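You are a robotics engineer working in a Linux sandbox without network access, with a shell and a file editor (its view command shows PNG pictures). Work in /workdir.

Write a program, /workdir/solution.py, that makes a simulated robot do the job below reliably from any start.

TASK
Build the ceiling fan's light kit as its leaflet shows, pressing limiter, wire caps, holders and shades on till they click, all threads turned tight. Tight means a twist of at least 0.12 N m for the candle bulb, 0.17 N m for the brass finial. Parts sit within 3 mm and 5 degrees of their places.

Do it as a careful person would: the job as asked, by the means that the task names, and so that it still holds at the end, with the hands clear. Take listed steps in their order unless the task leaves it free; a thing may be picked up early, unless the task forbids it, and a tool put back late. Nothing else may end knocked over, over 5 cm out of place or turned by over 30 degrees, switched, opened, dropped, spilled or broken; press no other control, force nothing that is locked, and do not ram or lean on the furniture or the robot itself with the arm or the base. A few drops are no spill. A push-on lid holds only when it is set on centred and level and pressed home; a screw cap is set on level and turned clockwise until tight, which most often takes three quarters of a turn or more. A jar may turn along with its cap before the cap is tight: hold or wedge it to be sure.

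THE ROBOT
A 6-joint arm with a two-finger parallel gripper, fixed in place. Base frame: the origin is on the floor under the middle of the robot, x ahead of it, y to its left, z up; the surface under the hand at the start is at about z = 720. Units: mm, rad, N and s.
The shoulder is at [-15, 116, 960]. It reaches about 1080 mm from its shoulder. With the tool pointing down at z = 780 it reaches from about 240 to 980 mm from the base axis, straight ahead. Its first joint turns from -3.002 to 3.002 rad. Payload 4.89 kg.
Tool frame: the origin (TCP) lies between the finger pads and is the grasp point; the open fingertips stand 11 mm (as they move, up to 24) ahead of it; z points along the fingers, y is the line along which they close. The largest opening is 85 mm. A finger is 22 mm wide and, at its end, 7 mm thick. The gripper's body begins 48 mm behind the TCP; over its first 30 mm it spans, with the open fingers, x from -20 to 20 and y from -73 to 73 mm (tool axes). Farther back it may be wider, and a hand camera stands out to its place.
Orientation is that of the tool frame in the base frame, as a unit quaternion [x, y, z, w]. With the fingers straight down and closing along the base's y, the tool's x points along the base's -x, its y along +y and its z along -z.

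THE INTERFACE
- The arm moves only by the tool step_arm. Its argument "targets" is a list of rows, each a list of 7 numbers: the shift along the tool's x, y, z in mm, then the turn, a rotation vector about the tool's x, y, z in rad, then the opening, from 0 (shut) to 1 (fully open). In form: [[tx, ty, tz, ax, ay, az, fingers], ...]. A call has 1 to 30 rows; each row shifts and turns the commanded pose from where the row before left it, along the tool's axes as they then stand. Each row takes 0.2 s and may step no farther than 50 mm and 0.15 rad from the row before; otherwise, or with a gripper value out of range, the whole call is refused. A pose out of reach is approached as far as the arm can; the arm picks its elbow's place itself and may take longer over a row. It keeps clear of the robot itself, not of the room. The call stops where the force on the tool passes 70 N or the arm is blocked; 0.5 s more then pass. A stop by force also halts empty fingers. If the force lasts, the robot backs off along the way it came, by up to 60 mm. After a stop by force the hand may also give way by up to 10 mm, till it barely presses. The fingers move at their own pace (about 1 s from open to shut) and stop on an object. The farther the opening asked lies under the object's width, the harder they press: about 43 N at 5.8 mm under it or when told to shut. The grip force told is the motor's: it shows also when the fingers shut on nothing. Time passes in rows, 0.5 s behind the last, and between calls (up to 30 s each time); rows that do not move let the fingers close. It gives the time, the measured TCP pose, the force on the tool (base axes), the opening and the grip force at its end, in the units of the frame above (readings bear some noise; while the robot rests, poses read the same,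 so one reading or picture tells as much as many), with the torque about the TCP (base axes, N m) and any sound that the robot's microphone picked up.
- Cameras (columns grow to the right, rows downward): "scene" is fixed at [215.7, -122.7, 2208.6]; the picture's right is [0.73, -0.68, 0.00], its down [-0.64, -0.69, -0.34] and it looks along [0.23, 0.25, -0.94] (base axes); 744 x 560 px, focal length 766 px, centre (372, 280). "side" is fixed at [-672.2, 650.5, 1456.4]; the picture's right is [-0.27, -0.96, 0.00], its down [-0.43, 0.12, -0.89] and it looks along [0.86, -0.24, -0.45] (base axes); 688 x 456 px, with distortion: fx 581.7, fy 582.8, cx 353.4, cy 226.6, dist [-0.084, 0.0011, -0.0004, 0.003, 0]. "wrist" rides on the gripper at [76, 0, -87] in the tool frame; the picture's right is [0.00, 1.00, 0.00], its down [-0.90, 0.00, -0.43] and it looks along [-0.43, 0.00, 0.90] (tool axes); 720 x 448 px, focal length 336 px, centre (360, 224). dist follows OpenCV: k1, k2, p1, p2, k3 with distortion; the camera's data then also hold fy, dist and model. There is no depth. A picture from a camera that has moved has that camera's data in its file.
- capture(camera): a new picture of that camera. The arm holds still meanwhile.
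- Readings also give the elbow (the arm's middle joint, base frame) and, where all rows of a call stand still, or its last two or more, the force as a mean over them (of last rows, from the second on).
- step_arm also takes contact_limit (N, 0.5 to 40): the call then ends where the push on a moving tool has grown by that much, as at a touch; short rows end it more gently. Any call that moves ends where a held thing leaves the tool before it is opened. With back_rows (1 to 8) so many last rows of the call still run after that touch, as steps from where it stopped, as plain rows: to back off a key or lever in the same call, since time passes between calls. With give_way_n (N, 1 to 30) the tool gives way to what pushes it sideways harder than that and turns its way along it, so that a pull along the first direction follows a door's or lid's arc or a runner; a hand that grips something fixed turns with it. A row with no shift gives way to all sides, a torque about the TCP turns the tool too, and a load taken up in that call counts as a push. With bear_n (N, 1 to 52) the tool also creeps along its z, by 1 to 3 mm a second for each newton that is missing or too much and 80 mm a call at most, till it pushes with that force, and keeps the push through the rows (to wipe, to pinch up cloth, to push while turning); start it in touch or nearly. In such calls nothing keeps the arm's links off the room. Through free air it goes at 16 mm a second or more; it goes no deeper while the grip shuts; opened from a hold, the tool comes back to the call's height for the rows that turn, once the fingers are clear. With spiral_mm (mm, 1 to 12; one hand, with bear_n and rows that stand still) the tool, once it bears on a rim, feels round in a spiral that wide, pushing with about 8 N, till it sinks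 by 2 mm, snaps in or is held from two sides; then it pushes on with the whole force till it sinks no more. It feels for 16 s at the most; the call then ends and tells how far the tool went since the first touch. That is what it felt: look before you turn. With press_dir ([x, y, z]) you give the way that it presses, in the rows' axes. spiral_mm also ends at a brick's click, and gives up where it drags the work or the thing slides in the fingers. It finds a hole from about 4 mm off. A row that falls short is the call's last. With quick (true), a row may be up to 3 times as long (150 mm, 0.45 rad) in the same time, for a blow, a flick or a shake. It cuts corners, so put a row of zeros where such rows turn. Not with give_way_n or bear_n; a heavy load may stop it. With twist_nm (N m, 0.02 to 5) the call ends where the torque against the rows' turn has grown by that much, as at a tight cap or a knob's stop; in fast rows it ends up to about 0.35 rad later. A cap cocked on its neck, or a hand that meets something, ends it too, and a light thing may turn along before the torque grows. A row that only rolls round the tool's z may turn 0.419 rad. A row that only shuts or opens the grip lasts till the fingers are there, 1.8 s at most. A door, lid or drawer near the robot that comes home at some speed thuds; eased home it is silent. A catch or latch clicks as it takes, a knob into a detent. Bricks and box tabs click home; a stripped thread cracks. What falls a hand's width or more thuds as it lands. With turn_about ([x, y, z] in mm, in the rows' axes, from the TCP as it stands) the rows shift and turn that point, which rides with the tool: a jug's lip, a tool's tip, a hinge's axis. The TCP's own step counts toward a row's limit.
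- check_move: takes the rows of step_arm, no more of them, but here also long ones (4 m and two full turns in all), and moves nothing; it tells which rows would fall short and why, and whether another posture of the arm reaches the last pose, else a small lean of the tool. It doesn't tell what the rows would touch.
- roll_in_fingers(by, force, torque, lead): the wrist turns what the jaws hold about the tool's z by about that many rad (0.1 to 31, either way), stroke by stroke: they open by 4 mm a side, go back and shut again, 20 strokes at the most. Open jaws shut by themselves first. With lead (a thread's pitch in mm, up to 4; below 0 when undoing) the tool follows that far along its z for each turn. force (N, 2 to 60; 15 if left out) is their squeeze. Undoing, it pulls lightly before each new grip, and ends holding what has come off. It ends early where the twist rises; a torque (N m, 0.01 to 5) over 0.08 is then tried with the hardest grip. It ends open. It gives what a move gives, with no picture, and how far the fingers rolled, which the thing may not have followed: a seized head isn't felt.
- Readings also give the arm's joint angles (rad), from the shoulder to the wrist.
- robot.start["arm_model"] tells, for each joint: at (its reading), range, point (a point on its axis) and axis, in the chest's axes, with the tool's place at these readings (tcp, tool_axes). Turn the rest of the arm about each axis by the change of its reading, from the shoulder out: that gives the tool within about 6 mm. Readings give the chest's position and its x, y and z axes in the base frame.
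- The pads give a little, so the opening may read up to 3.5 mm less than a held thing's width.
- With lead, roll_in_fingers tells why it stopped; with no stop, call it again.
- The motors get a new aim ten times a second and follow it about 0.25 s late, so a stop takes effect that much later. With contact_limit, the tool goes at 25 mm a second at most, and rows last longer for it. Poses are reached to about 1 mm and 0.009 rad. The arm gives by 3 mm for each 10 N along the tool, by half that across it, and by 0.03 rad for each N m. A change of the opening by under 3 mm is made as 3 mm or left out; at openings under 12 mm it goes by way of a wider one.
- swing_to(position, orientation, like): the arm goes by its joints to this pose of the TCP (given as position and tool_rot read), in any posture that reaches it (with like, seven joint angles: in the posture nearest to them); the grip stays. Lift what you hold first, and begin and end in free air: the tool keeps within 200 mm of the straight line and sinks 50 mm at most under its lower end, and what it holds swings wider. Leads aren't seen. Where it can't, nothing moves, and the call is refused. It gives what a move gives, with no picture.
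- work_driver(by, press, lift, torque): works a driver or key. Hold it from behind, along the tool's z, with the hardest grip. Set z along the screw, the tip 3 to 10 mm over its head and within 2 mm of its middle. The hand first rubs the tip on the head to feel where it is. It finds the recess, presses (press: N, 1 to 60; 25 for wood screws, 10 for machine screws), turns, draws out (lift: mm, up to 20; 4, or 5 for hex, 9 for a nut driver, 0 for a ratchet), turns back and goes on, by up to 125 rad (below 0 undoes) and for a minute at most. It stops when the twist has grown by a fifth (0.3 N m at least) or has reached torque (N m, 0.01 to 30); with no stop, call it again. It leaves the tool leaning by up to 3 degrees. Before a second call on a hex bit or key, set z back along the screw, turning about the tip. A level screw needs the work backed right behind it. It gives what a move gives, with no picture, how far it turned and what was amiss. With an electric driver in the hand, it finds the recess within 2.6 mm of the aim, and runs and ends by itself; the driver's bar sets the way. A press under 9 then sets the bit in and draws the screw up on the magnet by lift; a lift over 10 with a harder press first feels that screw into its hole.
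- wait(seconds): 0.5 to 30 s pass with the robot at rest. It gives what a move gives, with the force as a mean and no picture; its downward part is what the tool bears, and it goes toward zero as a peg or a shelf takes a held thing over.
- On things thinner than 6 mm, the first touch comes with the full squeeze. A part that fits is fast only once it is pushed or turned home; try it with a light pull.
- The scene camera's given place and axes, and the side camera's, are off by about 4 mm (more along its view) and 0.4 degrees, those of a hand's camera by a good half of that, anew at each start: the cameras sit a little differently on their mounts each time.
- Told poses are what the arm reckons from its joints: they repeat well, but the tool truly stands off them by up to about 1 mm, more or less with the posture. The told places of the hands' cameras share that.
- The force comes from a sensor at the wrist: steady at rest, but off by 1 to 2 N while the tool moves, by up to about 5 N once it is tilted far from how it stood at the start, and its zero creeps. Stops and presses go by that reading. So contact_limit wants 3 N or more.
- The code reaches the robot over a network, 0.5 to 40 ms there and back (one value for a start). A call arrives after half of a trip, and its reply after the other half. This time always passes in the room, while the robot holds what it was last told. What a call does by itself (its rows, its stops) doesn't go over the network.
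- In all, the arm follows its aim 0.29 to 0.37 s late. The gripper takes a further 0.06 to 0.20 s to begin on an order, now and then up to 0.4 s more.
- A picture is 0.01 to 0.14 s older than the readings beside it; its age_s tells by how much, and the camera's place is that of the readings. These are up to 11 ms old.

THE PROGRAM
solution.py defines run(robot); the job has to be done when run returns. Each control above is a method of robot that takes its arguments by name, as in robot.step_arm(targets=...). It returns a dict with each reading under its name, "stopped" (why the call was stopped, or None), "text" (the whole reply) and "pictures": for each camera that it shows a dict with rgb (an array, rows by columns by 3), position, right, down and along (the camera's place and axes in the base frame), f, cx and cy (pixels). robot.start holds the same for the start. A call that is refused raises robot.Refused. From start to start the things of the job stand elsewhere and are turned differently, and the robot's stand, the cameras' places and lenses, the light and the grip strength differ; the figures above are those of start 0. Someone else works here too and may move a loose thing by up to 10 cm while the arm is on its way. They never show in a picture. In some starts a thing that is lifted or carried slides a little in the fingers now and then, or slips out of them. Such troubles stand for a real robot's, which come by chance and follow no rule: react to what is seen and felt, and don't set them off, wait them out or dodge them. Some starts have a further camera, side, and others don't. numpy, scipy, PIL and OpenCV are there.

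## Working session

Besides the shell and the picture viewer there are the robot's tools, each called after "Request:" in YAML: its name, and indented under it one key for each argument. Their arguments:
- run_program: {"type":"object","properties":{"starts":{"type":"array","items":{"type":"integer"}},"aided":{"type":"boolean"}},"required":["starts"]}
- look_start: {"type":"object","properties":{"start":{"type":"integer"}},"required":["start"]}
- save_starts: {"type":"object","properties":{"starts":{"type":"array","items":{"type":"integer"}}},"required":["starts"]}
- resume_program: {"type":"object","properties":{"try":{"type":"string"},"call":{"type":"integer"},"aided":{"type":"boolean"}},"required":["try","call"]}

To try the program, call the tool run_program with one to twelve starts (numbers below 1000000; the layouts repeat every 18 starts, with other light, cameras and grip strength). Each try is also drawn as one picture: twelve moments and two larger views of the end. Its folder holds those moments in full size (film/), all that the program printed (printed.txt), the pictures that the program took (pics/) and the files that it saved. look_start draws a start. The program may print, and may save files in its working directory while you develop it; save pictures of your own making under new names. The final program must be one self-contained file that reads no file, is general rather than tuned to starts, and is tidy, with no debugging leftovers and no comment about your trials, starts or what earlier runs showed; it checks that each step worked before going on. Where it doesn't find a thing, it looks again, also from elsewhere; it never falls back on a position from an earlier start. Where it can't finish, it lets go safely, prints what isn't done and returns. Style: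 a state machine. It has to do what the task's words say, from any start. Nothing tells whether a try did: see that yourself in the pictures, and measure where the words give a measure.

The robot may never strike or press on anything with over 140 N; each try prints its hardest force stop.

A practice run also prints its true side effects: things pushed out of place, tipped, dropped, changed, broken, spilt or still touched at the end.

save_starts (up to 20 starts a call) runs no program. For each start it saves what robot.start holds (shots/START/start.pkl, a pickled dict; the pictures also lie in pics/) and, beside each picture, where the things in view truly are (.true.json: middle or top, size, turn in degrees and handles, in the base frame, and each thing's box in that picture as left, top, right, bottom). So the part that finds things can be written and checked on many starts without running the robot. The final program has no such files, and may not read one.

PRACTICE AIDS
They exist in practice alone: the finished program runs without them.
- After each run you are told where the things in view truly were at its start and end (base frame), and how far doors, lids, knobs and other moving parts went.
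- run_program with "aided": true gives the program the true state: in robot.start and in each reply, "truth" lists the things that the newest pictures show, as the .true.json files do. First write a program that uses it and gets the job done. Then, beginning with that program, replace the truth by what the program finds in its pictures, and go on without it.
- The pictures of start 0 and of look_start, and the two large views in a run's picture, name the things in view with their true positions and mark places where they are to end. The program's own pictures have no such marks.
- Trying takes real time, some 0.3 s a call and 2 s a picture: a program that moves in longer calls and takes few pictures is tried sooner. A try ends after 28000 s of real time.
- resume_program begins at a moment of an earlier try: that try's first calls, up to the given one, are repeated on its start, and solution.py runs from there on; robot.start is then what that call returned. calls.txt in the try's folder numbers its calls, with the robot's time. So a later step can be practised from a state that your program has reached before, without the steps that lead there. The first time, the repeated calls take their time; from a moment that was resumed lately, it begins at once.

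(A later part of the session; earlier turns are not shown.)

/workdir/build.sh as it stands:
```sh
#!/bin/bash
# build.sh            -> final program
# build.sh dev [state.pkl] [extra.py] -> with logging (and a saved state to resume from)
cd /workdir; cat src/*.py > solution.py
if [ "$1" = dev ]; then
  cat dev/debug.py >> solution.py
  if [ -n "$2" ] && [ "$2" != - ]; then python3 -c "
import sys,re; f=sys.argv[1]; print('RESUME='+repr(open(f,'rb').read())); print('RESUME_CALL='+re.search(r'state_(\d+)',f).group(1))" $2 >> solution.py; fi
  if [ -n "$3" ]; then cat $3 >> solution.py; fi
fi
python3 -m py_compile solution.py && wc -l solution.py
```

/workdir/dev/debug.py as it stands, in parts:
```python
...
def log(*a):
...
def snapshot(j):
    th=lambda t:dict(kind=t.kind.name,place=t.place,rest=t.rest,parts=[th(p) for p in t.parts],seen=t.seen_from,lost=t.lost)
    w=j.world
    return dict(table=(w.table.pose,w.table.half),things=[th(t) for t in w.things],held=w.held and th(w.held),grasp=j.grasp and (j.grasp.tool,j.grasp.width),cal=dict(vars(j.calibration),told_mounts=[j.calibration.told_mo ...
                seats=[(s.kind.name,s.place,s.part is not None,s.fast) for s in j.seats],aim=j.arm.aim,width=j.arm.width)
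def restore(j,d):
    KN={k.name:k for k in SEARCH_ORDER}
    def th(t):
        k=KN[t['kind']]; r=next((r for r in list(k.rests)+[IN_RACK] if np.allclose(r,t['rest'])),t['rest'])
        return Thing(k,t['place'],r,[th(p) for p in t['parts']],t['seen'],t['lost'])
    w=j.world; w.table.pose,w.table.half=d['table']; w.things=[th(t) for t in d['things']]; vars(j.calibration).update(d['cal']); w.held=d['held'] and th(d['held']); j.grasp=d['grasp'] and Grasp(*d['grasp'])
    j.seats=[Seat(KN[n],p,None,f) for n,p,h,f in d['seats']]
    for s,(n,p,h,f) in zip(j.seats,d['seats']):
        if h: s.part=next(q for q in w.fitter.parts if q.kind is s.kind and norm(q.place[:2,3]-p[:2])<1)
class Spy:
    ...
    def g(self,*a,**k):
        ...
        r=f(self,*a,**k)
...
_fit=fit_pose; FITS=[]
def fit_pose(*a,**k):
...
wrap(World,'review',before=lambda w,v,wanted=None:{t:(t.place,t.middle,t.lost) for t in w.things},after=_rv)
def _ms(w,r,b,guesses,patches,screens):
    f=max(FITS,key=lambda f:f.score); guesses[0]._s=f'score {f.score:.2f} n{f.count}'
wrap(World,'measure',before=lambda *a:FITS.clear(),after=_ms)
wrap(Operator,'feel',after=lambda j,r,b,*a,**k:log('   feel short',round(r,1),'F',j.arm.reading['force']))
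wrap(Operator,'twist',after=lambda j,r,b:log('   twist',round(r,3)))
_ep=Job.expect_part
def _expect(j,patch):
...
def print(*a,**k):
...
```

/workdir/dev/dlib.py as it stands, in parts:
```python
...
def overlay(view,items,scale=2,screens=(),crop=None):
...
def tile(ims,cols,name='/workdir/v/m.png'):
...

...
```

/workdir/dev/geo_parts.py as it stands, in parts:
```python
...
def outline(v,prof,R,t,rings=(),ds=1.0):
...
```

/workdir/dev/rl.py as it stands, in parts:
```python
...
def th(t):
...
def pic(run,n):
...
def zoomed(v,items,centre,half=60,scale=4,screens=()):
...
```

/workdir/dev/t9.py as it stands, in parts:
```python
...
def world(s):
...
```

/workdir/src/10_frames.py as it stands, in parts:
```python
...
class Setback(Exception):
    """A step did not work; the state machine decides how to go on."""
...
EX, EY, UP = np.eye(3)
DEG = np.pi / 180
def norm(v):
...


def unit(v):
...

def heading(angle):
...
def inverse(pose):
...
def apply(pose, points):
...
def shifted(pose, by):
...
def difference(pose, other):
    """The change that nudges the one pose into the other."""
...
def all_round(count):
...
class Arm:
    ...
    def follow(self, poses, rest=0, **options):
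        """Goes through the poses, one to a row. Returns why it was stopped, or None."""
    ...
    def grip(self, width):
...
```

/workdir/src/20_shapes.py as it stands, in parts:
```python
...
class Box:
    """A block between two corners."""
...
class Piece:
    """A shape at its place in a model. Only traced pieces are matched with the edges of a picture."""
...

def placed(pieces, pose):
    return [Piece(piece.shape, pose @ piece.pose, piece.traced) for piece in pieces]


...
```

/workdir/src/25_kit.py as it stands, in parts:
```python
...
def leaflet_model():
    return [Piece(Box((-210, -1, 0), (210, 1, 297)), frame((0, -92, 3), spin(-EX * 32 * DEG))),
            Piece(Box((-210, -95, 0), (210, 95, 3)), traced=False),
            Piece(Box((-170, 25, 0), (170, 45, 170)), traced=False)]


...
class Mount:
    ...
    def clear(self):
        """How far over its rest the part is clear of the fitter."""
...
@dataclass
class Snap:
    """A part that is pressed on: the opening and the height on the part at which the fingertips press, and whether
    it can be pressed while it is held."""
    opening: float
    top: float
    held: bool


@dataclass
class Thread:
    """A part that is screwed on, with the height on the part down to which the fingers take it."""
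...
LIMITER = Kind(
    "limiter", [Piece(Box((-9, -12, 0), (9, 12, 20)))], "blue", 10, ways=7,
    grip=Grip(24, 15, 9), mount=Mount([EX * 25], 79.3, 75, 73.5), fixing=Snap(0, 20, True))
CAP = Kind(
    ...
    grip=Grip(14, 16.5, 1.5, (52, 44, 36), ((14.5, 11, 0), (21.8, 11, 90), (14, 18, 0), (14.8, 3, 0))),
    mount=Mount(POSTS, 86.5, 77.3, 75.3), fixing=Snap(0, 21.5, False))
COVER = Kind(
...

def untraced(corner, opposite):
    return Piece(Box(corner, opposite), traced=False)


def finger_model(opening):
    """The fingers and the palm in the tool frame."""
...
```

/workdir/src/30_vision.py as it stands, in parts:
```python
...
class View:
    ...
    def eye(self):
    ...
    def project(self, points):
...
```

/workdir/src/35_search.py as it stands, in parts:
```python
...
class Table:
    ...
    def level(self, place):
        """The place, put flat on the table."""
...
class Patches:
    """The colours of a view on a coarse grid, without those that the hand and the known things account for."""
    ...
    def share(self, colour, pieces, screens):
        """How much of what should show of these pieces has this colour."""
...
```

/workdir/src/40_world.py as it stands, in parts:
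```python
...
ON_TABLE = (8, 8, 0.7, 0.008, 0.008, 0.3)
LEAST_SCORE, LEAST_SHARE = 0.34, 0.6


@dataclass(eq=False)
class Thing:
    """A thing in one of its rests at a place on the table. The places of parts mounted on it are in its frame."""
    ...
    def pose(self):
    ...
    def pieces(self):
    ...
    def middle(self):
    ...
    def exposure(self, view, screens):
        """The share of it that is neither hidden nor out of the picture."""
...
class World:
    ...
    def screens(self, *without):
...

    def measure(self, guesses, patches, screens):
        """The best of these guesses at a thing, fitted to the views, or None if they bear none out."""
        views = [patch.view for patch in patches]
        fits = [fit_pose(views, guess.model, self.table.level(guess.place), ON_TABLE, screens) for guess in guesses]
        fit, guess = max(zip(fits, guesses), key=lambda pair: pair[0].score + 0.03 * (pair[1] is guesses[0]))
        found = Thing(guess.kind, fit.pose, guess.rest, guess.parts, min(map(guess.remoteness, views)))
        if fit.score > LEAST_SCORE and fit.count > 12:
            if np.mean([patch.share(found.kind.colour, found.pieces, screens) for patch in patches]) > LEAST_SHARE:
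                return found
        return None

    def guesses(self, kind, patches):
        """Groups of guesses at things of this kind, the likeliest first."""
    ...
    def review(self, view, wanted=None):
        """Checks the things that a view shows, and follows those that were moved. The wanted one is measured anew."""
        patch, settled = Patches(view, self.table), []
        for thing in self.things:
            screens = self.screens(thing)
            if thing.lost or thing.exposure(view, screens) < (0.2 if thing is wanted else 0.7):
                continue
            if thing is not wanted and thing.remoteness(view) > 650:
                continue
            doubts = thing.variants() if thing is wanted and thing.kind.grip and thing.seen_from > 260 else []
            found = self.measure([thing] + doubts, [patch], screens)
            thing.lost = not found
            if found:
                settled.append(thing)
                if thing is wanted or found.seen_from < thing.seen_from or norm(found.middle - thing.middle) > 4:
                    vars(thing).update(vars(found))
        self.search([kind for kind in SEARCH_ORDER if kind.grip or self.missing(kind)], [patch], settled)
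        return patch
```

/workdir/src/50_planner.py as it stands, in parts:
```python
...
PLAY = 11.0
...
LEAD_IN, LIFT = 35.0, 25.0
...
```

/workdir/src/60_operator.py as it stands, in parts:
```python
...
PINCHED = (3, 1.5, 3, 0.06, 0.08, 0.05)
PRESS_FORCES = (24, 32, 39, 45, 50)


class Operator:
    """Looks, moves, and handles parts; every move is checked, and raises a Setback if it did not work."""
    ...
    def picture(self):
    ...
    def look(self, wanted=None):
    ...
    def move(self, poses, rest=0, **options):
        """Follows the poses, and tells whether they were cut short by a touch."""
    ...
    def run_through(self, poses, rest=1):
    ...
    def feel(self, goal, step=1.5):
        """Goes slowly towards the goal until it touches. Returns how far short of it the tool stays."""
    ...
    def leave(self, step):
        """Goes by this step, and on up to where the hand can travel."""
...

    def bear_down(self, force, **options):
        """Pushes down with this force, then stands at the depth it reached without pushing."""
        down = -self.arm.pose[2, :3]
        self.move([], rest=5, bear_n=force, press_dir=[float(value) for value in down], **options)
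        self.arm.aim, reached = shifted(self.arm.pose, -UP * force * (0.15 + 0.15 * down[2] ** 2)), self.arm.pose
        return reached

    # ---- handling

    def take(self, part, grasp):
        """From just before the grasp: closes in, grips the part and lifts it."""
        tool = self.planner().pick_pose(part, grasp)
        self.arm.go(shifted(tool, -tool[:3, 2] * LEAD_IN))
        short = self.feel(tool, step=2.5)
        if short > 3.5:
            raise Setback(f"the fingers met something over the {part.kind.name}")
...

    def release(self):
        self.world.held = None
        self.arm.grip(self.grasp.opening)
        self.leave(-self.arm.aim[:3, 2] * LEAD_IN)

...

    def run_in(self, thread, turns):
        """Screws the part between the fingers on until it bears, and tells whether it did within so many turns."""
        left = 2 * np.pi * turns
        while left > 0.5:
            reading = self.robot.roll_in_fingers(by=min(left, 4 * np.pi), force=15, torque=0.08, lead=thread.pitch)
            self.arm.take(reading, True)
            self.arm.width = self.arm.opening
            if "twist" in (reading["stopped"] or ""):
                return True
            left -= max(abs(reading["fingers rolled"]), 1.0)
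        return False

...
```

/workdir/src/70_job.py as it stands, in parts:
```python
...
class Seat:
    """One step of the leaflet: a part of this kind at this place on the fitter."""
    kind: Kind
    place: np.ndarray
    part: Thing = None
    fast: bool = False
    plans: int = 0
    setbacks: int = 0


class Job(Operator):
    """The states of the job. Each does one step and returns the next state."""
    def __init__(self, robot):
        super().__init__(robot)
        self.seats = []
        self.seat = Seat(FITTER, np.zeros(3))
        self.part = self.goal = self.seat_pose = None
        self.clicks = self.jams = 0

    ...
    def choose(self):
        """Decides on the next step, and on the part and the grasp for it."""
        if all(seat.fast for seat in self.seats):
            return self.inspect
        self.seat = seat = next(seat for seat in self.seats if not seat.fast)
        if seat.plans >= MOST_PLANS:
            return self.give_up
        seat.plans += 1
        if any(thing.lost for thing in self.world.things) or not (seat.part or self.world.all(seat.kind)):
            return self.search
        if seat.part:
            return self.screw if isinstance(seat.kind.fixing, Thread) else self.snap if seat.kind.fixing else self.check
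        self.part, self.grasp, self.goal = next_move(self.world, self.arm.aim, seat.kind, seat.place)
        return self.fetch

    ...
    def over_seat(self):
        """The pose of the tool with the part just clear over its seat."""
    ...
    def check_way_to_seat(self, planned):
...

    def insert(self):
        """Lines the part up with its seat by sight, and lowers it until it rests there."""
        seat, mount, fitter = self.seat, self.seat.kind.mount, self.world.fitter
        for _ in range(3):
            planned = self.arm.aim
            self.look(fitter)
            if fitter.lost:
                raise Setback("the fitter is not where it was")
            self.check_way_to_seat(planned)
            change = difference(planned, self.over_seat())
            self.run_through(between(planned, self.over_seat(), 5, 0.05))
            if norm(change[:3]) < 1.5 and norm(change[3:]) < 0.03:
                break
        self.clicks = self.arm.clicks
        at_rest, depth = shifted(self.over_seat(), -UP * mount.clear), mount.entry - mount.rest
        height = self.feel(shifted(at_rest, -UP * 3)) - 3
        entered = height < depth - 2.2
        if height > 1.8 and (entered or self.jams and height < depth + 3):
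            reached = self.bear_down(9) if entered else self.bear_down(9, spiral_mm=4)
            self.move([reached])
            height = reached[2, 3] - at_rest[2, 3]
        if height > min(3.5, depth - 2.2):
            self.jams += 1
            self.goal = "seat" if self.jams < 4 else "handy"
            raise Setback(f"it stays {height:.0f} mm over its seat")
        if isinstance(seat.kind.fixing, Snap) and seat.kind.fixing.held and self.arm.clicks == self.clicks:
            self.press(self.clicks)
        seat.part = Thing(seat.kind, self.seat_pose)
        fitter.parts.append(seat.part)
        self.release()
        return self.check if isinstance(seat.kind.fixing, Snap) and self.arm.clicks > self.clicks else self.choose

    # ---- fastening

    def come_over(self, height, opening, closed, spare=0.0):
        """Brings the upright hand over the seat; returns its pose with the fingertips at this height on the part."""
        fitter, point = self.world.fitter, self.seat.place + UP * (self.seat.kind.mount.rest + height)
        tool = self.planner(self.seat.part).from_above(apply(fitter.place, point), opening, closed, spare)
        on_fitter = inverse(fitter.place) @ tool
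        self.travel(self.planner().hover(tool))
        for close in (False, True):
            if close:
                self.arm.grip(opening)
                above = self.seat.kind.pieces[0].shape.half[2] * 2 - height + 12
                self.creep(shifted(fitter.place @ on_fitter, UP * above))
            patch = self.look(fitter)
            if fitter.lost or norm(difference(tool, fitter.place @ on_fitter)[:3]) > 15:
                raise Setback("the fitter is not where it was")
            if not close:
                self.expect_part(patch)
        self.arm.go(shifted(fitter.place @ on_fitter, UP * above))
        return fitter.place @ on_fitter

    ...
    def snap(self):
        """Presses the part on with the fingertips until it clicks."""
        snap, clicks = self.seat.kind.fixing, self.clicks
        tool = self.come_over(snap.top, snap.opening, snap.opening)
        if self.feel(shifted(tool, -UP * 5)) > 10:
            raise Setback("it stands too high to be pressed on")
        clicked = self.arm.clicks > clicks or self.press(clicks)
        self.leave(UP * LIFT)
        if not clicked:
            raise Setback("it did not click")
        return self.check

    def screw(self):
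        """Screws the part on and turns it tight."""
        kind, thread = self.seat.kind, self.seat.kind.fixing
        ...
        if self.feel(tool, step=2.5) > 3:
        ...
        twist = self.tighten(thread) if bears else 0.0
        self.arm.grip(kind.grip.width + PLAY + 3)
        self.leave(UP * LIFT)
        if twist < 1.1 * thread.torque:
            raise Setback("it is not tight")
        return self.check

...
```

```bash
cd /workdir; cat > dev/sub.py <<'EOF'
def sub(f,a,b,n=1):
    f='/workdir/'+f; s=open(f).read(); assert s.count(a)>=1,(f,a); open(f,'w').write(s.replace(a,b) if n==0 else s.replace(a,b,n))
def between(f,a,b,new):
    f='/workdir/'+f; s=open(f).read(); i=s.index(a); j=s.index(b,i+1) if b else len(s); open(f,'w').write(s[:i]+new+s[j:])
EOF
python3 - <<'EOF'
exec(open('/workdir/dev/sub.py').read())
sub('src/25_kit.py','"limiter", [Piece(Box((-9, -12, 0), (9, 12, 20)))], "blue"','"limiter", [Piece(Box((-9, -12, 1.2), (9, 12, 20))), untraced((-7.8, -10.8, 0), (7.8, 10.8, 1.2))], "blue"')
sub('src/25_kit.py','''def untraced(corner, opposite):
    return Piece(Box(corner, opposite), traced=False)


''','')
sub('src/20_shapes.py','''def placed(pieces, pose):''','''def untraced(corner, opposite):
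    return Piece(Box(corner, opposite), traced=False)


def placed(pieces, pose):''')
sub('src/25_kit.py','''            Piece(Box((-210, -95, 0), (210, 95, 3)), traced=False),
            Piece(Box((-170, 25, 0), (170, 45, 170)), traced=False)]''','''            untraced((-210, -95, 0), (210, 95, 3)), untraced((-170, 25, 0), (170, 45, 170))]''')
between('src/25_kit.py','class Snap:','@dataclass\nclass Thread','''class Snap:
    """A part that is pressed on: the opening and the height on the part at which the fingertips press, whether it
    can be pressed while it is held, and how far the fingertips keep off its middle, away from the hub."""
    opening: float
    top: float
    held: bool
    aside: float = 0.0


''')
sub('src/25_kit.py','Snap(0, 20, True)','Snap(0, 20, True, aside=3.5)')
sub('src/25_kit.py','Snap(0, 21.5, False)','Snap(0, 21.5, False, aside=1.5)')
sub('src/40_world.py','LEAST_SCORE, LEAST_SHARE = 0.34, 0.6','LEAST_SCORE, SURE_SCORE, LEAST_SHARE = 0.34, 0.55, 0.6')
between('src/40_world.py','    def measure(self','        found = Thing(guess.kind','''    def measure(self, guesses, patches, screens, thorough=False):
        """The best of these guesses at a thing, fitted to the views, or None if they bear none out."""
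        def fitted(guess, shift=0.0):
            place = shifted(self.table.level(guess.place), shift)
            return fit_pose(views, guess.model, place, ON_TABLE, screens), guess

        views = [patch.view for patch in patches]
        tries = [fitted(guess) for guess in guesses]
        if thorough and max(fit.score for fit, _ in tries) < SURE_SCORE:
            tries += [fitted(guesses[0], 4 * heading(turn)) for turn in all_round(6)]
        fit, guess = max(tries, key=lambda pair: pair[0].score + 0.03 * (pair is tries[0]))
''')
sub('src/40_world.py','found = self.measure([thing] + doubts, [patch], screens)','found = self.measure([thing] + doubts, [patch], screens, thorough=thing is wanted)')
between('src/70_job.py','    def insert(self):','    # ---- fastening','''    def insert(self):
        """Lines the part up with its seat by sight, and lowers it until it rests there."""
        seat, mount, fitter = self.seat, self.seat.kind.mount, self.world.fitter
        for _ in range(3):
            planned = self.arm.aim
            self.look(fitter)
            if fitter.lost:
                raise Setback("the fitter is not where it was")
            self.check_way_to_seat(planned)
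            change = difference(planned, self.over_seat())
            self.run_through(between(planned, self.over_seat(), 5, 0.05))
            if norm(change[:3]) < 1.5 and norm(change[3:]) < 0.03:
                break
        clicks = self.arm.clicks
        if not self.lower(shifted(self.over_seat(), -UP * mount.clear), mount.entry - mount.rest):
            self.jams += 1
            self.goal = "seat" if self.jams < 3 else "handy"
            raise Setback("it does not go into its seat")
        if isinstance(seat.kind.fixing, Snap) and seat.kind.fixing.held:
            self.press(clicks)
        seat.part, seat.fixed = Thing(seat.kind, self.seat_pose), not seat.kind.fixing or self.arm.clicks > clicks
        fitter.parts.append(seat.part)
        self.release()
        return self.choose

''')
sub('src/70_job.py','''    part: Thing = None
    fast: bool = False
''','''    part: Thing = None
    fixed: bool = False
    done: bool = False
''')
sub('src/70_job.py','seat.fast','seat.done',0)
sub('src/70_job.py','self.clicks = self.jams = 0','self.jams = 0')
sub('src/70_job.py','return self.screw if isinstance(seat.kind.fixing, Thread) else self.snap if seat.kind.fixing else self.check','return self.check if seat.fixed else self.screw if isinstance(seat.kind.fixing, Thread) else self.snap')
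sub('src/70_job.py','''    def come_over(self, height, opening, closed, spare=0.0):''','''    def come_over(self, height, opening, closed, spare=0.0, aside=0.0):''')
sub('src/70_job.py','''        fitter, point = self.world.fitter, self.seat.place + UP * (self.seat.kind.mount.rest + height)
''','''        fitter, place = self.world.fitter, self.seat.place
        point = place + unit(place) * aside + UP * (self.seat.kind.mount.rest + height)
''')
sub('src/70_job.py','above = self.seat.kind.pieces[0].shape.half[2] * 2 - height + 12','above = self.seat.kind.outline[:, 2].max() - height + 12')
between('src/70_job.py','        snap, clicks = self.seat.kind.fixing, self.clicks','    def screw','''        snap, clicks = self.seat.kind.fixing, self.arm.clicks
        tool = self.come_over(snap.top, snap.opening, snap.opening, aside=snap.aside)
        if self.feel(shifted(tool, -UP * 5)) > 10:
            raise Setback("it stands too high to be pressed on")
        self.seat.fixed = self.press(clicks)
        self.leave(UP * LIFT)
        if not self.seat.fixed:
            raise Setback("it did not click")
        return self.check

''')
sub('src/70_job.py','''        self.arm.grip(kind.grip.width + PLAY + 3)
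        self.leave(UP * LIFT)
        if twist < 1.1 * thread.torque:
''','''        self.seat.fixed = twist > 1.1 * thread.torque
        self.arm.grip(kind.grip.width + PLAY + 3)
        self.leave(UP * LIFT)
        if not self.seat.fixed:
''')
between('src/60_operator.py','    def release(self):','    def run_in','''    def lower(self, at_rest, depth):
        """Lowers the part by the depth of its seat, to this pose of the tool. Where it meets the rim, it is lifted and
        tried a little to the side. Tells whether it went in."""
        across = at_rest[:3, 1]
        for x, y in SEAT_SEARCH:
            goal = shifted(at_rest, np.cross(across, UP) * x + across * y)
            if x or y:
                self.run_through([shifted(self.arm.aim, UP * 4), shifted(goal, UP * (depth + 4))])
            height = self.feel(shifted(goal, -UP * 3)) - 3
            if 1.5 < height < depth + 4:
                height = self.bear_down(11)[2, 3] - at_rest[2, 3]
                self.ease_off()
            if height < min(3.5, depth - 2.2):
                return True
            if abs(height - depth) > 4:
                break
        return False

    def release(self):
        self.world.held = None
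        self.arm.grip(self.grasp.opening)
        self.leave(-self.arm.aim[:3, 2] * LEAD_IN)

    def press(self, clicks):
        """Pushes down harder and harder until there have been more than so many clicks. Tells whether there were."""
        for force in PRESS_FORCES:
            if self.arm.clicks == clicks:
                self.bear_down(force)
        self.ease_off()
        return self.arm.clicks > clicks

''')
between('src/60_operator.py','    def bear_down(self','    # ---- handling','''    def bear_down(self, force):
        """Pushes down with this force. Returns the pose that the tool comes to."""
        down = -self.arm.pose[2, :3]
        self.move([], rest=5, bear_n=force, press_dir=[float(value) for value in down])
        self.arm.aim = shifted(self.arm.pose, -UP * force * (0.15 + 0.15 * down[2] ** 2))
        return self.arm.pose

    def ease_off(self):
        """Stays where the tool is, but without pushing."""
        self.move(between(self.arm.aim, self.arm.pose, 5))

''')
sub('src/60_operator.py','PRESS_FORCES = (24, 32, 39, 45, 50)\n','PRESS_FORCES = (24, 32, 39, 45, 50)\nSEAT_SEARCH = ((0, 0), (2, 0), (-2, 0), (0, 1.8), (0, -1.8), (4, 0), (-4, 0))\n')
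sub('dev/debug.py','s.part is not None,s.fast)','s.part is not None,s.done,s.fixed)')
sub('dev/debug.py',"j.seats=[Seat(KN[n],p,None,f) for n,p,h,f in d['seats']]","j.seats=[Seat(KN[n],p,None,x[0] if x else f,f) for n,p,h,f,*x in d['seats']]")
sub('dev/debug.py',"for s,(n,p,h,f) in zip","for s,(n,p,h,f,*x) in zip")
sub('dev/debug.py',"def _ms(w,r,b,guesses,patches,screens):","def _ms(w,r,b,guesses,*a,**k):")
sub('dev/debug.py',"before=lambda *a:FITS.clear(),after=_ms","before=lambda *a,**k:FITS.clear(),after=_ms")
sub('dev/debug.py',"_ep=Job.expect_part","""_leave=Operator.leave
def _lv(j,step):
    if j.world.held and j.world.held is not CUR.get('ref') and BIAS:
        CUR['ref']=j.world.held; g=j.grasp; j.arm.follow([],rest=1); v=j.picture(); j.grasp=g; v.hand=v.hand[:11]; t=v.tool; k=j.world.held.kind
        f=_fit([v],placed(k.pieces,inverse(g.tool)),t,(3,1,3,.02,.06,.05),placed(finger_model(j.arm.opening-2.5),t),along=t[:3,:3]); m=apply(inverse(g.tool),k.middle)
        log('   BIAS at grip: middle',apply(inverse(t)@f.pose,m)-m,'turn',difference(np.eye(4),inverse(t)@f.pose)[3:]/DEG,'expected middle',m,'opening',j.arm.opening,round(f.score,2))
    if not j.world.held: CUR['ref']=None
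    _leave(j,step)
Operator.leave=_lv; BIAS=True
_ep=Job.expect_part""")
EOF
./build.sh dev runs/024_start0/state_35.pkl
```

```text
1973 solution.py
```

Request:
resume_program:
  try: "024_start0"
  call: 35
  aided: true

```text
start 0: the program ran to its end; ended at 1538 s after 809 calls; force stops 0; side effects: none; picture: runs/026_start0/film.png
truly, at the start (base frame, mm): fan light fitter middle [511.0, 313.0, 791.0], turned -49.0 degrees; hub cover middle [853.0, 213.0, 747.0], turned 170.0 degrees; shade holder middle [558.0, 105.0, 730.0], turned -49.0 degrees; candle bulb middle [645.0, 464.0, 738.0], turned 163.0 degrees; glass shade middle [304.0, 694.0, 768.0], turned -138.0 degrees; shade holder middle [609.0, -7.0, 730.0], turned -41.0 degrees; candle bulb middle [649.0, 213.0, 738.0], turned 171.0 degrees; glass shade middle [414.0, 591.0, 768.0], turned 175.0 degrees; shade holder middle [858.0, -130.0, 730.0], turned -92.0 degrees; candle bulb middle [759.0, 275.0, 738.0], turned 9.0 degrees; glass shade middle [330.0, 449.0, 768.0], turned -42.0 degrees; shade holder middle [888.0, 43.0, 730.0], turned 15.0 degrees; candle bulb middle [684.0, 15.0, 738.0], turned 127.0 degrees; glass shade middle [216.0, 565.0, 768.0], turned 152.0 degrees; wire cap middle [409.0, 211.0, 727.0], turned 26.0 degrees; wire cap middle [441.0, 189.0, 727.0], turned 64.0 degrees
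truly, at the end (base frame, mm): fan light fitter middle [511.0, 313.0, 791.0], turned -49.0 degrees; hub cover middle [512.0, 314.0, 821.0], turned -171.0 degrees; shade holder middle [558.0, 105.0, 730.0], turned -49.0 degrees; candle bulb middle [645.0, 464.0, 738.0], turned 163.0 degrees; glass shade middle [304.0, 694.0, 768.0], turned -138.0 degrees; shade holder middle [609.0, -7.0, 730.0], turned -41.0 degrees; candle bulb middle [649.0, 213.0, 738.0], turned 171.0 degrees; glass shade middle [414.0, 591.0, 768.0], turned 175.0 degrees; shade holder middle [858.0, -130.0, 730.0], turned -92.0 degrees; candle bulb middle [759.0, 275.0, 738.0], turned 9.0 degrees; glass shade middle [330.0, 449.0, 768.0], turned -42.0 degrees; shade holder middle [888.0, 43.0, 730.0], turned 15.0 degrees; candle bulb middle [684.0, 15.0, 738.0], turned 127.0 degrees; glass shade middle [216.0, 565.0, 768.0], turned 152.0 degrees; wire cap middle [484.0, 315.0, 807.0], turned -178.0 degrees; wire cap middle [512.0, 340.0, 807.0], turned 95.0 degrees
cover: the arm did not get where it was sent
cover: it is not on its seat
Not done: cover, finial, holder, holder, holder, holder, bulb, bulb, bulb, bulb, shade, shade, shade, shade
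```

```bash
cd /workdir
cut -c1-240 runs/026_start0/log.txt | head -130
```

```text
[73s c35 p0] CHOOSE fitter real 2s
[73s c35 p0]    plan limiter [715.4 -70.9 731.1] seat w 24 lean 0
[73s c35 p0] FETCH limiter real 2s
[78s c37 p1]    saw limiter [ 0.2 -0.  -0.1 -0.   0.2  0.9] score 0.75 n74 
[81s c40 p2]    saw limiter [-0.1  0.2 -0.1 -0.1 -0.  -0.3] score 0.74 n79 
[86s c42 p2]    feel short -0.4 F [0.3, 0.1, 0.3]
[88s c45 p2]    in hand: origin moved (tool axes) [ 0.6 -0.1 -0.5  0.1  1.  -0.3] scores [78 48 43 25 72 26 14 34  9] 47 
[88s c45 p3]    BIAS at grip: middle [ 0.2  0.2 -0.3] turn [-0.   1.2 -0.4] expected middle [-0.  -0.3 22.7] opening 24.1 0.78
[90s c46 p3] CARRY limiter real 14s
[96s c48 p3]    in hand: origin moved (tool axes) [ 0.4  0.1 -0.2 -0.1  0.7  0.4] scores [73 70 69 71 60 11  2 34  3] 47 
[96s c48 p4]    saw fitter [-0.1 -0.3 -0.3 -0.2 -0.1 -0. ] score 0.73 n609 truth-est [-1.2  0.1 -0.9] tilt 0/0
[101s c50 p4] INSERT limiter real 24s
[101s c51 p4]    in hand: origin moved (tool axes) [-0.2 -0.1  0.4  0.1 -0.4 -0.3] scores [66 20 50 67 62 36 38 37 25] 49 
[101s c51 p5]    saw fitter [-0.3  0.4  0.1  0.1  0.   0. ] score 0.68 n723 truth-est [-1.  -0.1 -1. ] tilt 0/0
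[102s c53 p5]    step_arm {'contact_limit': 4} [528.5, 294.3, 828.9] F [0.2, -0.1, 0.9] o 24.1 stopped in row 9: the force on the tool changed by as much as was asked; 
[106s c54 p5]    feel short 3.3 F [0.3, -0.1, 0.6]
[106s c55 p5]    step_arm {'bear_n': 24} [529.1, 294.2, 828.6] F [-3.6, -0.5, 24.4] o 24.1 
[108s c56 p5]    step_arm {'bear_n': 32} [528.4, 294.3, 827.7] F [-6.3, -0.1, 32.2] o 24.1 heard: snap
[114s c59 p5] CHOOSE limiter real 35s
[114s c59 p5] CHECK limiter real 35s
[116s c61 p6]    saw fitter [ 0.2 -0.1  0.3 -0.  -0.  -0. ] score 0.69 n958 truth-est [-1.1 -0.  -1.2] tilt 0/0
[116s c61 p6]    part [ 0.2  0.2 -0.4 -0.9 -1.4  0.1] 0.78 58 
[116s c61 p6] CHOOSE limiter real 37s
[116s c61 p6]    plan wire cap [442.3 189.7 727.9] handy w 22 lean 0
[116s c61 p6] FETCH wire cap real 37s
[119s c63 p7]    saw wire cap [ 0.4 -0.5  0.   0.1 -0.  -0.1] score 0.72 n46 truth-est [-1.8 -0.3 -0.9] tilt 96/96
[126s c66 p8]    saw wire cap [-0.6 -0.4  0.3 -0.   0.   0.1] score 0.71 n77 truth-est [-1.2  0.1 -1.2] tilt 96/96
[131s c68 p8]    feel short 0.1 F [-0.3, 0.0, 0.3]
[133s c71 p8]    in hand: origin moved (tool axes) [ 0.5 -0.  -0.4  0.1  1.2 -0.8] scores [71 47 32 29 48 30 24 21 19] 35 truth-est [-1.6  0.6  1.1] tilt 95/96
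[133s c71 p9]    BIAS at grip: middle [ 1.4  0.3 -1.8] turn [ 0.1  0.4 -0.9] expected middle [-0.  -0.2 18.9] opening 22.4 0.81
[136s c72 p9] CARRY wire cap real 51s
[136s c72 p9] PARK wire cap real 51s
[142s c74 p9]    in hand: origin moved (tool axes) [ 0.2  0.3 -0.3 -0.1  0.3 -0.5] scores [78 71 32 26 67 27 27 30 16] 36 truth-est [-0.4  0.4  1.6] tilt 95/97
[147s c76 p10]    step_arm {'contact_limit': 4} [48.2, 633.1, 746.8] F [-0.2, 0.3, 0.7] o 22.4 stopped in row 9: the force on the tool changed by as much as was asked; 
[151s c77 p10]    feel short 2.4 F [-0.2, 0.3, 0.5]
[154s c79 p10] CHOOSE wire cap real 68s
[154s c79 p10]    plan wire cap [ 47.9 633.  727.8] seat w 14 lean 52
[154s c79 p10] FETCH wire cap real 69s
[159s c81 p11]    saw wire cap [ 1.2  0.1  0.  -0.   0.  -0.8] score 0.69 n39 truth-est [-0.1 -0.1 -0.9] tilt 96/97
[166s c84 p12]    saw wire cap [ 0.   0.6  0.1 -0.   0.   0.5] score 0.78 n58 truth-est [-0.1 -0.7 -0.9] tilt 96/97
[170s c86 p12]    feel short -0.6 F [1.0, -0.8, 1.5]
[172s c89 p12]    in hand: origin moved (tool axes) [ 1.6  0.1 -1.4 -0.1 -0.5  0. ] scores [92 15 76 76 35 65 20 37 60] 14 truth-est [-1.1  0.4  3.9] tilt 96/96
[172s c89 p13]    BIAS at grip: middle [ 1.7  0.3 -1.5] turn [-0.1 -0.5 -0.5] expected middle [-3.6 -0.5 24.8] opening 12.9 0.95
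[175s c90 p13] CARRY wire cap real 82s
[183s c93 p13]    in hand: origin moved (tool axes) [ 0.4  0.1  0.5 -0.2 -0.2 -0.2] scores [89 30 62 90 50 19 17 17 24] 14 truth-est [ 0.  -0.2  0.9] tilt 1/0
[183s c93 p14]    saw fitter [-0.3  0.1 -0.1  0.2  0.  -0. ] score 0.59 n825 truth-est [-0.9  0.1 -1.1] tilt 0/0
[183s c93 p14]    other wire cap LOST [409.7 210.3 727.9] [409.7 210.3 727.9] score 0.80 n27
[188s c95 p14] INSERT wire cap real 93s
[188s c96 p14]    in hand: origin moved (tool axes) [-0.3  0.1  0.2 -0.2 -0.7 -0.2] scores [97 34 55 16 52 17 11 12 31] 15 truth-est [ 0.2 -0.8  1.6] tilt 1/1
[188s c96 p15]    saw fitter [ 0.2 -0.1  0.3 -0.1  0.   0. ] score 0.61 n999 truth-est [-1.1  0.1 -1.4] tilt 0/0
[190s c98 p15]    step_arm {'contact_limit': 4} [514.5, 361.1, 825.1] F [0.1, -1.1, 2.1] o 12.9 stopped in row 11: the force on the tool changed by as much as was asked; 
[194s c99 p15]    feel short 2.8 F [0.3, -1.2, 2.1]
[197s c101 p15] CHOOSE wire cap real 100s
[197s c101 p15] SEARCH wire cap real 100s
[205s c104 p16]    other wire cap moved [409.7 210.3 727.9] [409.6 210.6 727.8] score 0.80 n27
[205s c104 p16] CHOOSE wire cap real 106s
[205s c104 p16] SNAP wire cap real 106s
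[214s c107 p17]    saw fitter [ 0.   0.1 -0.4  0.1 -0.1  0. ] score 0.69 n931 truth-est [-1.6  0.1 -1. ] tilt 0/0
[214s c107 p17]    part [ 0.4 -0.3 -0.3 -0.1  0.  -0. ] 0.73 51 truth-est [-0.5 -0.4 -0.8] tilt 0/0
[218s c110 p18]    saw fitter [-0.3 -0.2  0.   0.   0.1  0. ] score 0.72 n648 truth-est [-1.3  0.3 -1. ] tilt 0/0
[220s c112 p18]    step_arm {'contact_limit': 4} [512.9, 342.0, 843.8] F [0.1, 0.3, 1.1] o 0.0 stopped in row 9: the force on the tool changed by as much as was asked; 
[222s c112 p18]    feel short 5.0 F [0.1, 0.3, 1.1]
[222s c113 p18]    step_arm {'bear_n': 24} [513.5, 342.2, 842.2] F [-3.3, 0.0, 24.0] o 0.0 heard: snap
[226s c115 p18] CHECK wire cap real 121s
[228s c117 p19]    saw fitter [ 0.1 -0.   0.  -0.  -0.1 -0.1] score 0.70 n939 truth-est [-1.3  0.3 -1. ] tilt 0/0
[228s c117 p19]    part [ 0.  -0.4 -0.2 -0.1  0.1  0.1] 0.74 51 truth-est [-1.2 -0.3  0.1] tilt 0/0
[228s c117 p19] CHOOSE wire cap real 123s
[228s c117 p19]    plan wire cap [409.6 210.6 727.8] handy w 14 lean 0
[228s c117 p19] FETCH wire cap real 123s
[236s c119 p20]    saw wire cap [ 0.  -0.1  0.  -0.   0.   1. ] score 0.68 n45 truth-est [-0.7  0.5 -0.8] tilt 96/97
[243s c122 p21]    saw wire cap [-0.2  0.1 -0.   0.  -0.  -0.3] score 0.80 n76 truth-est [-0.4  0.4 -0.8] tilt 96/96
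[243s c122 p21]    other holder LOST [558.8 104.8 730.8] [558.8 104.8 730.8] score 0.68 n136
[248s c124 p21]    feel short -0.4 F [-0.4, 0.2, 0.6]
[250s c127 p21]    in hand: origin moved (tool axes) [-0.2  0.3  0.7 -0.1 -0.8  0.7] scores [86 35 78 64 82 17 23 46 13] 60 truth-est [0.4 0.6 0.4] tilt 96/96
[250s c127 p22]    BIAS at grip: middle [-0.5  0.2  0.9] turn [-0.1 -0.7  0.6] expected middle [ 0.4 -0.3 18.8] opening 14.8 0.88
[252s c128 p22] CARRY wire cap real 138s
[252s c128 p22] PARK wire cap real 138s
[258s c130 p22]    in hand: origin moved (tool axes) [-0.3  0.3  0.7 -0.1 -0.8  0.7] scores [81 34 70 87 74 12 11 48 11] 59 truth-est [0.3 0.8 0.6] tilt 96/96
[263s c132 p23]    step_arm {'contact_limit': 4} [47.6, 633.4, 746.9] F [0.0, 0.2, 0.8] o 14.8 stopped in row 9: the force on the tool changed by as much as was asked; 
[267s c133 p23]    feel short 1.8 F [-0.1, 0.2, 0.6]
[270s c135 p23] CHOOSE wire cap real 153s
[270s c135 p23] SEARCH wire cap real 153s
[278s c138 p24]    other holder moved [558.8 104.8 730.8] [558.9 104.3 731. ] score 0.68 n136
[278s c138 p24] CHOOSE wire cap real 158s
[278s c138 p24]    plan wire cap [ 47.9 633.  727.8] seat w 14 lean 52
[278s c138 p24] FETCH wire cap real 158s
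[287s c141 p25]    saw wire cap [-1.1  0.4  0.1 -0.   0.  -1.4] score 0.71 n39 truth-est [-0.9 -0.4 -0.9] tilt 96/97
[293s c144 p26]    saw wire cap [-0.   0.5  0.1 -0.   0.   0.2] score 0.78 n58 truth-est [-0.9 -0.8 -1. ] tilt 96/97
[297s c146 p26]    feel short -0.1 F [0.2, -1.1, 2.2]
[300s c149 p26]    in hand: origin moved (tool axes) [ 0.8  0.  -0.9 -0.  -0.9  0. ] scores [78 25 57 64 22 47 23 19 52] 15 truth-est [-0.9  0.3  2.4] tilt 96/96
[300s c149 p27]    BIAS at grip: middle [ 1.6  0.1 -2.2] turn [-0.   0.7 -0.1] expected middle [-3.2  0.1 25.3] opening 12.9 0.91
[302s c150 p27] CARRY wire cap real 172s
[311s c153 p27]    in hand: origin moved (tool axes) [ 0.2 -0.  -0.1  0.   0.5  0. ] scores [95 29 67  5 53 13 15  3 22] 15 truth-est [ 0.5 -0.6  0.7] tilt 1/0
[311s c153 p28]    saw fitter [-0.7  0.4  0.8 -0.   0.4  0. ] score 0.60 n881 truth-est [-1.1 -0.2 -1.9] tilt 0/0
[316s c155 p28] INSERT wire cap real 184s
[316s c156 p28]    in hand: origin moved (tool axes) [ 0.1  0.1 -0.1 -0.1  0.2 -0.1] scores [95 42 12 19 58 24 16 18 24] 16 truth-est [-0.1 -0.2  0.8] tilt 1/0
[316s c156 p29]    saw fitter [ 0.6 -0.3 -0.3 -0.  -0.2  0. ] score 0.57 n1022 truth-est [-1.3  0.  -1.6] tilt 0/0
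[318s c158 p29]    step_arm {'contact_limit': 4} [465.3, 310.6, 832.9] F [0.5, 0.2, 0.2] o 12.9 stopped in row 6: the force on the tool changed by as much as was asked; 
[320s c159 p29]    feel short 10.9 F [0.9, 0.4, -0.3]
[320s c160 p29]    step_arm {'bear_n': 11} [464.2, 311.4, 824.5] F [-2.6, 1.6, 11.5] o 12.9 
[326s c163 p29] CHOOSE wire cap real 194s
[326s c163 p29] SNAP wire cap real 194s
[331s c165 p30]    saw fitter [ 0.1 -0.1 -0.2  0.  -0.   0. ] score 0.72 n943 truth-est [-1.4  0.2 -1.4] tilt 0/0
[331s c165 p30]    part [ 0.3 -0.1 -0.1 -0.2 -0.5  0. ] 0.81 51 truth-est [-0.9 -0.2 -1.1] tilt 0/0
[336s c168 p31]    saw fitter [ 0.2  0.1 -0.   0.   0.  -0. ] score 0.72 n640 truth-est [-1.6  0.1 -1.4] tilt 0/0
[337s c170 p31]    step_arm {'contact_limit': 4} [483.9, 315.4, 843.9] F [0.1, -0.1, 1.1] o 0.0 stopped in row 10: the force on the tool changed by as much as was asked; 
[340s c170 p31]    feel short 4.9 F [0.1, -0.1, 1.1]
[340s c171 p31]    step_arm {'bear_n': 24} [484.1, 315.6, 842.1] F [-5.1, -1.6, 25.0] o 0.0 heard: snap
[344s c173 p31] CHECK wire cap real 208s
[347s c175 p32]    saw fitter [-0.1 -0.1 -0.  -0.  -0.  -0. ] score 0.72 n949 truth-est [-1.5  0.2 -1.3] tilt 0/0
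[347s c175 p32]    part [ 0.3  0.  -0.2 -0.2 -0.4  0. ] 0.86 51 truth-est [-1.  -0.2 -0.1] tilt 0/0
[347s c175 p32] CHOOSE wire cap real 210s
[347s c175 p32]    plan cover [853.8 212.3 747.8] seat w 24 lean 0
[347s c175 p32] FETCH cover real 210s
[352s c177 p33]    saw cover [ 0.1  0.1  0.  -0.  -0.1  0.9] score 0.80 n284 truth-est [-0.8  0.6 -0.8] tilt 0/0
[354s c180 p34]    saw cover [ 0.1  0.1  0.   0.  -0.  -3.7] score 0.80 n285 truth-est [-0.9  0.5 -0.8] tilt 0/0
[354s c180 p34]    other holder LOST [889.6  42.6 731. ] [889.6  42.6 731. ] score 0.72 n130
[359s c182 p34]    feel short 0.1 F [0.1, -0.1, 0.7]
[361s c185 p34]    in hand: origin moved (tool axes) [ 0.1  0.5  0.3 -0.1 -0.1  0.1] scores [73 16 19 73 17 13 72 12 12] 278 truth-est [ 1.2 -0.4  0.6] tilt 0/0
[361s c185 p35]    BIAS at grip: middle [0.2 0.5 0.2] turn [-0.  -0.2 -0.1] expected middle [-0.2 -0.5 42. ] opening 23.2 0.73
[363s c186 p35] CARRY cover real 222s
[368s c188 p35]    in hand: origin moved (tool axes) [ 0.1  0.5  0.3 -0.1  0.   0.1] scores [69 14 15 69 17 16 69 14 14] 279 truth-est [1.1 0.  0.5] tilt 0/0
[368s c188 p36]    saw fitter [-0.3  0.2  0.2 -0.   0.1 -0. ] score 0.71 n400 truth-est [-1.3 -0.1 -1.5] tilt 0/0
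[371s c190 p36] INSERT cover real 230s
[371s c191 p36]    in hand: origin moved (tool axes) [-0.  -0.1 -0.   0.1 -0.1 -0. ] scores [72 16 17 72 18 17 71 16 16] 280 truth-est [ 1.  -0.   0.6] tilt 0/0
[371s c191 p37]    saw fitter [-0.   0.1 -0.  -0.   0.   0. ] score 0.71 n418 truth-est [-1.2 -0.2 -1.5] tilt 0/0
[372s c193 p37]    step_arm {'contact_limit': 4} [512.4, 313.7, 874.7] F [-0.2, 0.3, -0.4] o 23.2 stopped in row 23: the force on the tool changed by as much as was asked; 
[379s c194 p37]    feel short 14.0 F [-0.2, 0.2, -0.5]
[379s c195 p37]    step_arm {'bear_n': 11} [513.0, 313.5, 863.9] F [-3.2, -0.9, 13.0] o 23.2 
[384s c198 p37] CHOOSE cover real 246s
```

```bash
cd /workdir; cut -c1-200 runs/026_start0/log.txt | sed -n 131,215p; grep -c . runs/026_start0/log.txt; grep -E "LOST|!!|NEW" runs/026_start0/log.txt | cut -c1-160 | tail -20; tail -3 runs/026_start0/log.txt
```

```text
[384s c198 p37] SEARCH cover real 246s
[389s c199 p37] !! cover: the arm did not get where it was sent
[389s c199 p37] RECOVER cover real 248s
[389s c199 p37] CHOOSE cover real 248s
[389s c199 p37] SEARCH cover real 248s
[390s c201 p38]    other holder moved [889.6  42.6 731. ] [889.6  42.6 730.9] score 0.72 n130
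[390s c201 p38] CHOOSE cover real 249s
[390s c201 p38] CHECK cover real 249s
[391s c203 p39]    saw fitter [0. 0. 0. 0. 0. 0.] score 0.71 n418 truth-est [-1.2 -0.2 -1.5] tilt 0/0
[391s c203 p39]    part [0. 0. 0. 0. 0. 0.] 0.0 0 truth-est [-0.2  0.8 -0.7] tilt 0/0
[391s c203 p39] !! cover: it is not on its seat
[391s c203 p39] RECOVER cover real 251s
[391s c203 p39] CHOOSE cover real 251s
[391s c203 p39] SEARCH cover real 251s
[463s c244 p59] CHOOSE cover real 304s
[463s c244 p59] SEARCH cover real 304s
[535s c284 p79] CHOOSE cover real 358s
[535s c284 p79] SEARCH cover real 358s
[607s c324 p99] CHOOSE cover real 411s
[607s c324 p99] SEARCH cover real 411s
[679s c364 p119] CHOOSE cover real 466s
[679s c364 p119] SEARCH cover real 466s
[751s c404 p139] CHOOSE cover real 521s
[751s c404 p139] SEARCH cover real 521s
[823s c444 p159] CHOOSE cover real 575s
[823s c444 p159] SEARCH cover real 575s
[895s c484 p179] CHOOSE cover real 626s
[895s c484 p179] SEARCH cover real 626s
[966s c524 p199] CHOOSE cover real 677s
[966s c524 p199] SEARCH cover real 677s
[1038s c564 p219] CHOOSE cover real 729s
[1038s c564 p219] SEARCH cover real 729s
[1110s c604 p239] CHOOSE cover real 782s
[1110s c604 p239] SEARCH cover real 782s
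[1147s c624 p249]    other bulb moved [646.3 464.2 738.3] [573.4 366.2 738.2] score 0.84 n35
[1147s c624 p249]    other bulb moved [573.4 366.2 738.2] [646.5 463.9 738.2] score 0.84 n35
[1181s c644 p259] CHOOSE cover real 837s
[1181s c644 p259] SEARCH cover real 837s
[1251s c684 p279] CHOOSE cover real 892s
[1251s c684 p279] SEARCH cover real 892s
[1322s c724 p299] CHOOSE cover real 948s
[1322s c724 p299] SEARCH cover real 948s
[1394s c764 p319] CHOOSE cover real 1005s
[1394s c764 p319] SEARCH cover real 1005s
[1466s c804 p339] CHOOSE cover real 1059s
[1466s c804 p339] SEARCH cover real 1059s
[1538s c844 p359] CHOOSE cover real 1112s
[1538s c844 p359] GIVE_UP cover real 1112s
[1538s c844 p359] !! Not done: cover, finial, holder, holder, holder, holder, bulb, bulb, bulb, bulb, shade, shade, shade, shade
[1538s c844 p359] END real 1112
180
[183s c93 p14]    other wire cap LOST [409.7 210.3 727.9] [409.7 210.3 727.9] score 0.80 n27
[243s c122 p21]    other holder LOST [558.8 104.8 730.8] [558.8 104.8 730.8] score 0.68 n136
[354s c180 p34]    other holder LOST [889.6  42.6 731. ] [889.6  42.6 731. ] score 0.72 n130
[389s c199 p37] !! cover: the arm did not get where it was sent
[391s c203 p39] !! cover: it is not on its seat
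[1538s c844 p359] !! Not done: cover, finial, holder, holder, holder, holder, bulb, bulb, bulb, bulb, shade, shade, shade, shade
[1538s c844 p359] GIVE_UP cover real 1112s
[1538s c844 p359] !! Not done: cover, finial, holder, holder, holder, holder, bulb, bulb, bulb, bulb, shade, shade, shade, shade
[1538s c844 p359] END real 1112
```

```bash
cd /workdir; cat > dev/t11.py <<'EOF'
exec(open('/workdir/dev/rl.py').read())
ims=[]
for n in (9,13,15,22,27,29):
    v,w,g,d=pic('026',n); k=w.held.kind
    pose=v.tool@inverse(d['before']); ims.append(zoomed(v,[(k.pieces,pose)],apply(pose,k.middle),55,4))
tile(ims,3)
print([t for t in d['truth'] if t['name']=='wire cap'])
EOF
python3 dev/t11.py; grep -n "^199 \|^198 \|^200 " runs/026_start0/calls.txt
```

```text
[{'name': 'wire cap', 'centre': [485.0, 315.0, 826.0], 'size': [15.0, 15.0, 22.0], 'yaw': -177.0, 'tilt': 1, 'foot_top_z': [814.0, 837.0]}, {'name': 'wire cap', 'centre': [512.0, 340.0, 807.0], 'size': [15.0, 15.0, 22.0], 'yaw': 95.0, 'tilt': 0, 'foot_top_z': [796.0, 818.0]}]
198:198 384.0 s step_arm
199:199 388.8 s step_arm
200:200 390.0 s step_arm
```

View /workdir/v/m.png

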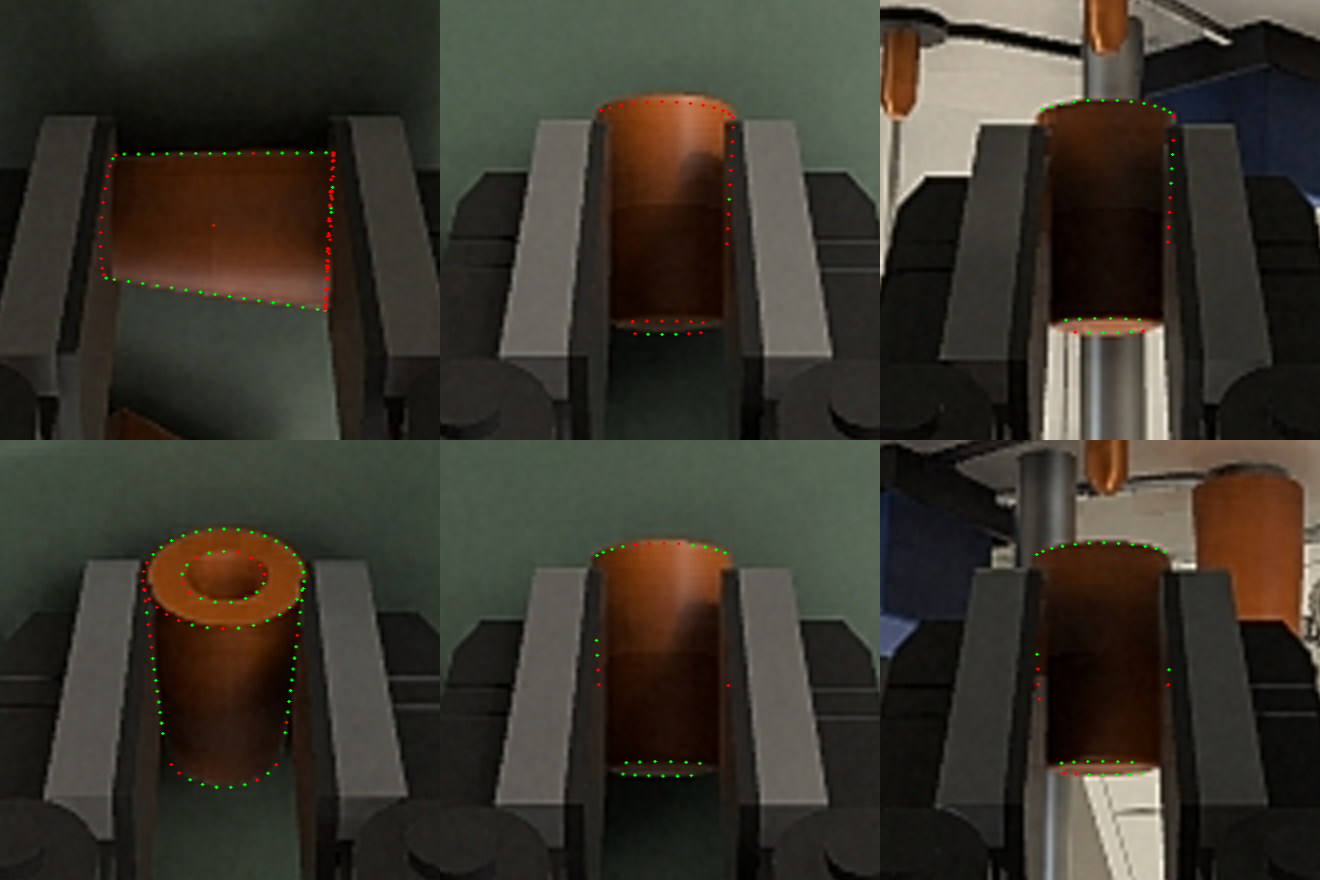

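```bash
cd /workdir; cat > dev/t11.py <<'EOF'
exec(open('/workdir/dev/rl.py').read())
ims=[]
COL=np.array([[60,120,60],[230,230,230],[80,140,190],[0,100,255],[0,200,220],[200,60,0]],np.uint8)
for n,xy in ((14,(409.7,210.3)),(21,(558.8,104.8)),(34,(889.6,42.6)),(249,(573.4,366.2))):
    v,w,g,d=pic('026',n); p=Patches(v,w.table)
    t=min(w.things,key=lambda t:norm(t.middle[:2]-xy))
    print(n,t.kind.name,p.share(t.kind.colour,t.pieces,w.screens(t)),t.exposure(v,w.screens(t)))
    c=np.round(v.project(np.array([*xy,730.]))).astype(int); x0,y0=np.clip(c-70,0,v.size-140)
    ims.append(overlay(v,[(t.kind.pieces,t.pose)],3,w.screens(t),(x0,y0,x0+140,y0+140)))
    im=COL[p.colours]; im[~p.open]//=3
    ims.append(cv2.resize(im,None,fx=6,fy=6,interpolation=cv2.INTER_NEAREST)[y0*3:y0*3+420,x0*3:x0*3+420])
tile(ims,4)
EOF
python3 dev/t11.py
```

```text
14 wire cap 0.5161290322580645 1.0
21 holder 0.5641180012040939 0.7013888888888888
34 holder 0.5803571428571429 0.7013888888888888
249 fitter 0.0 0.0
```

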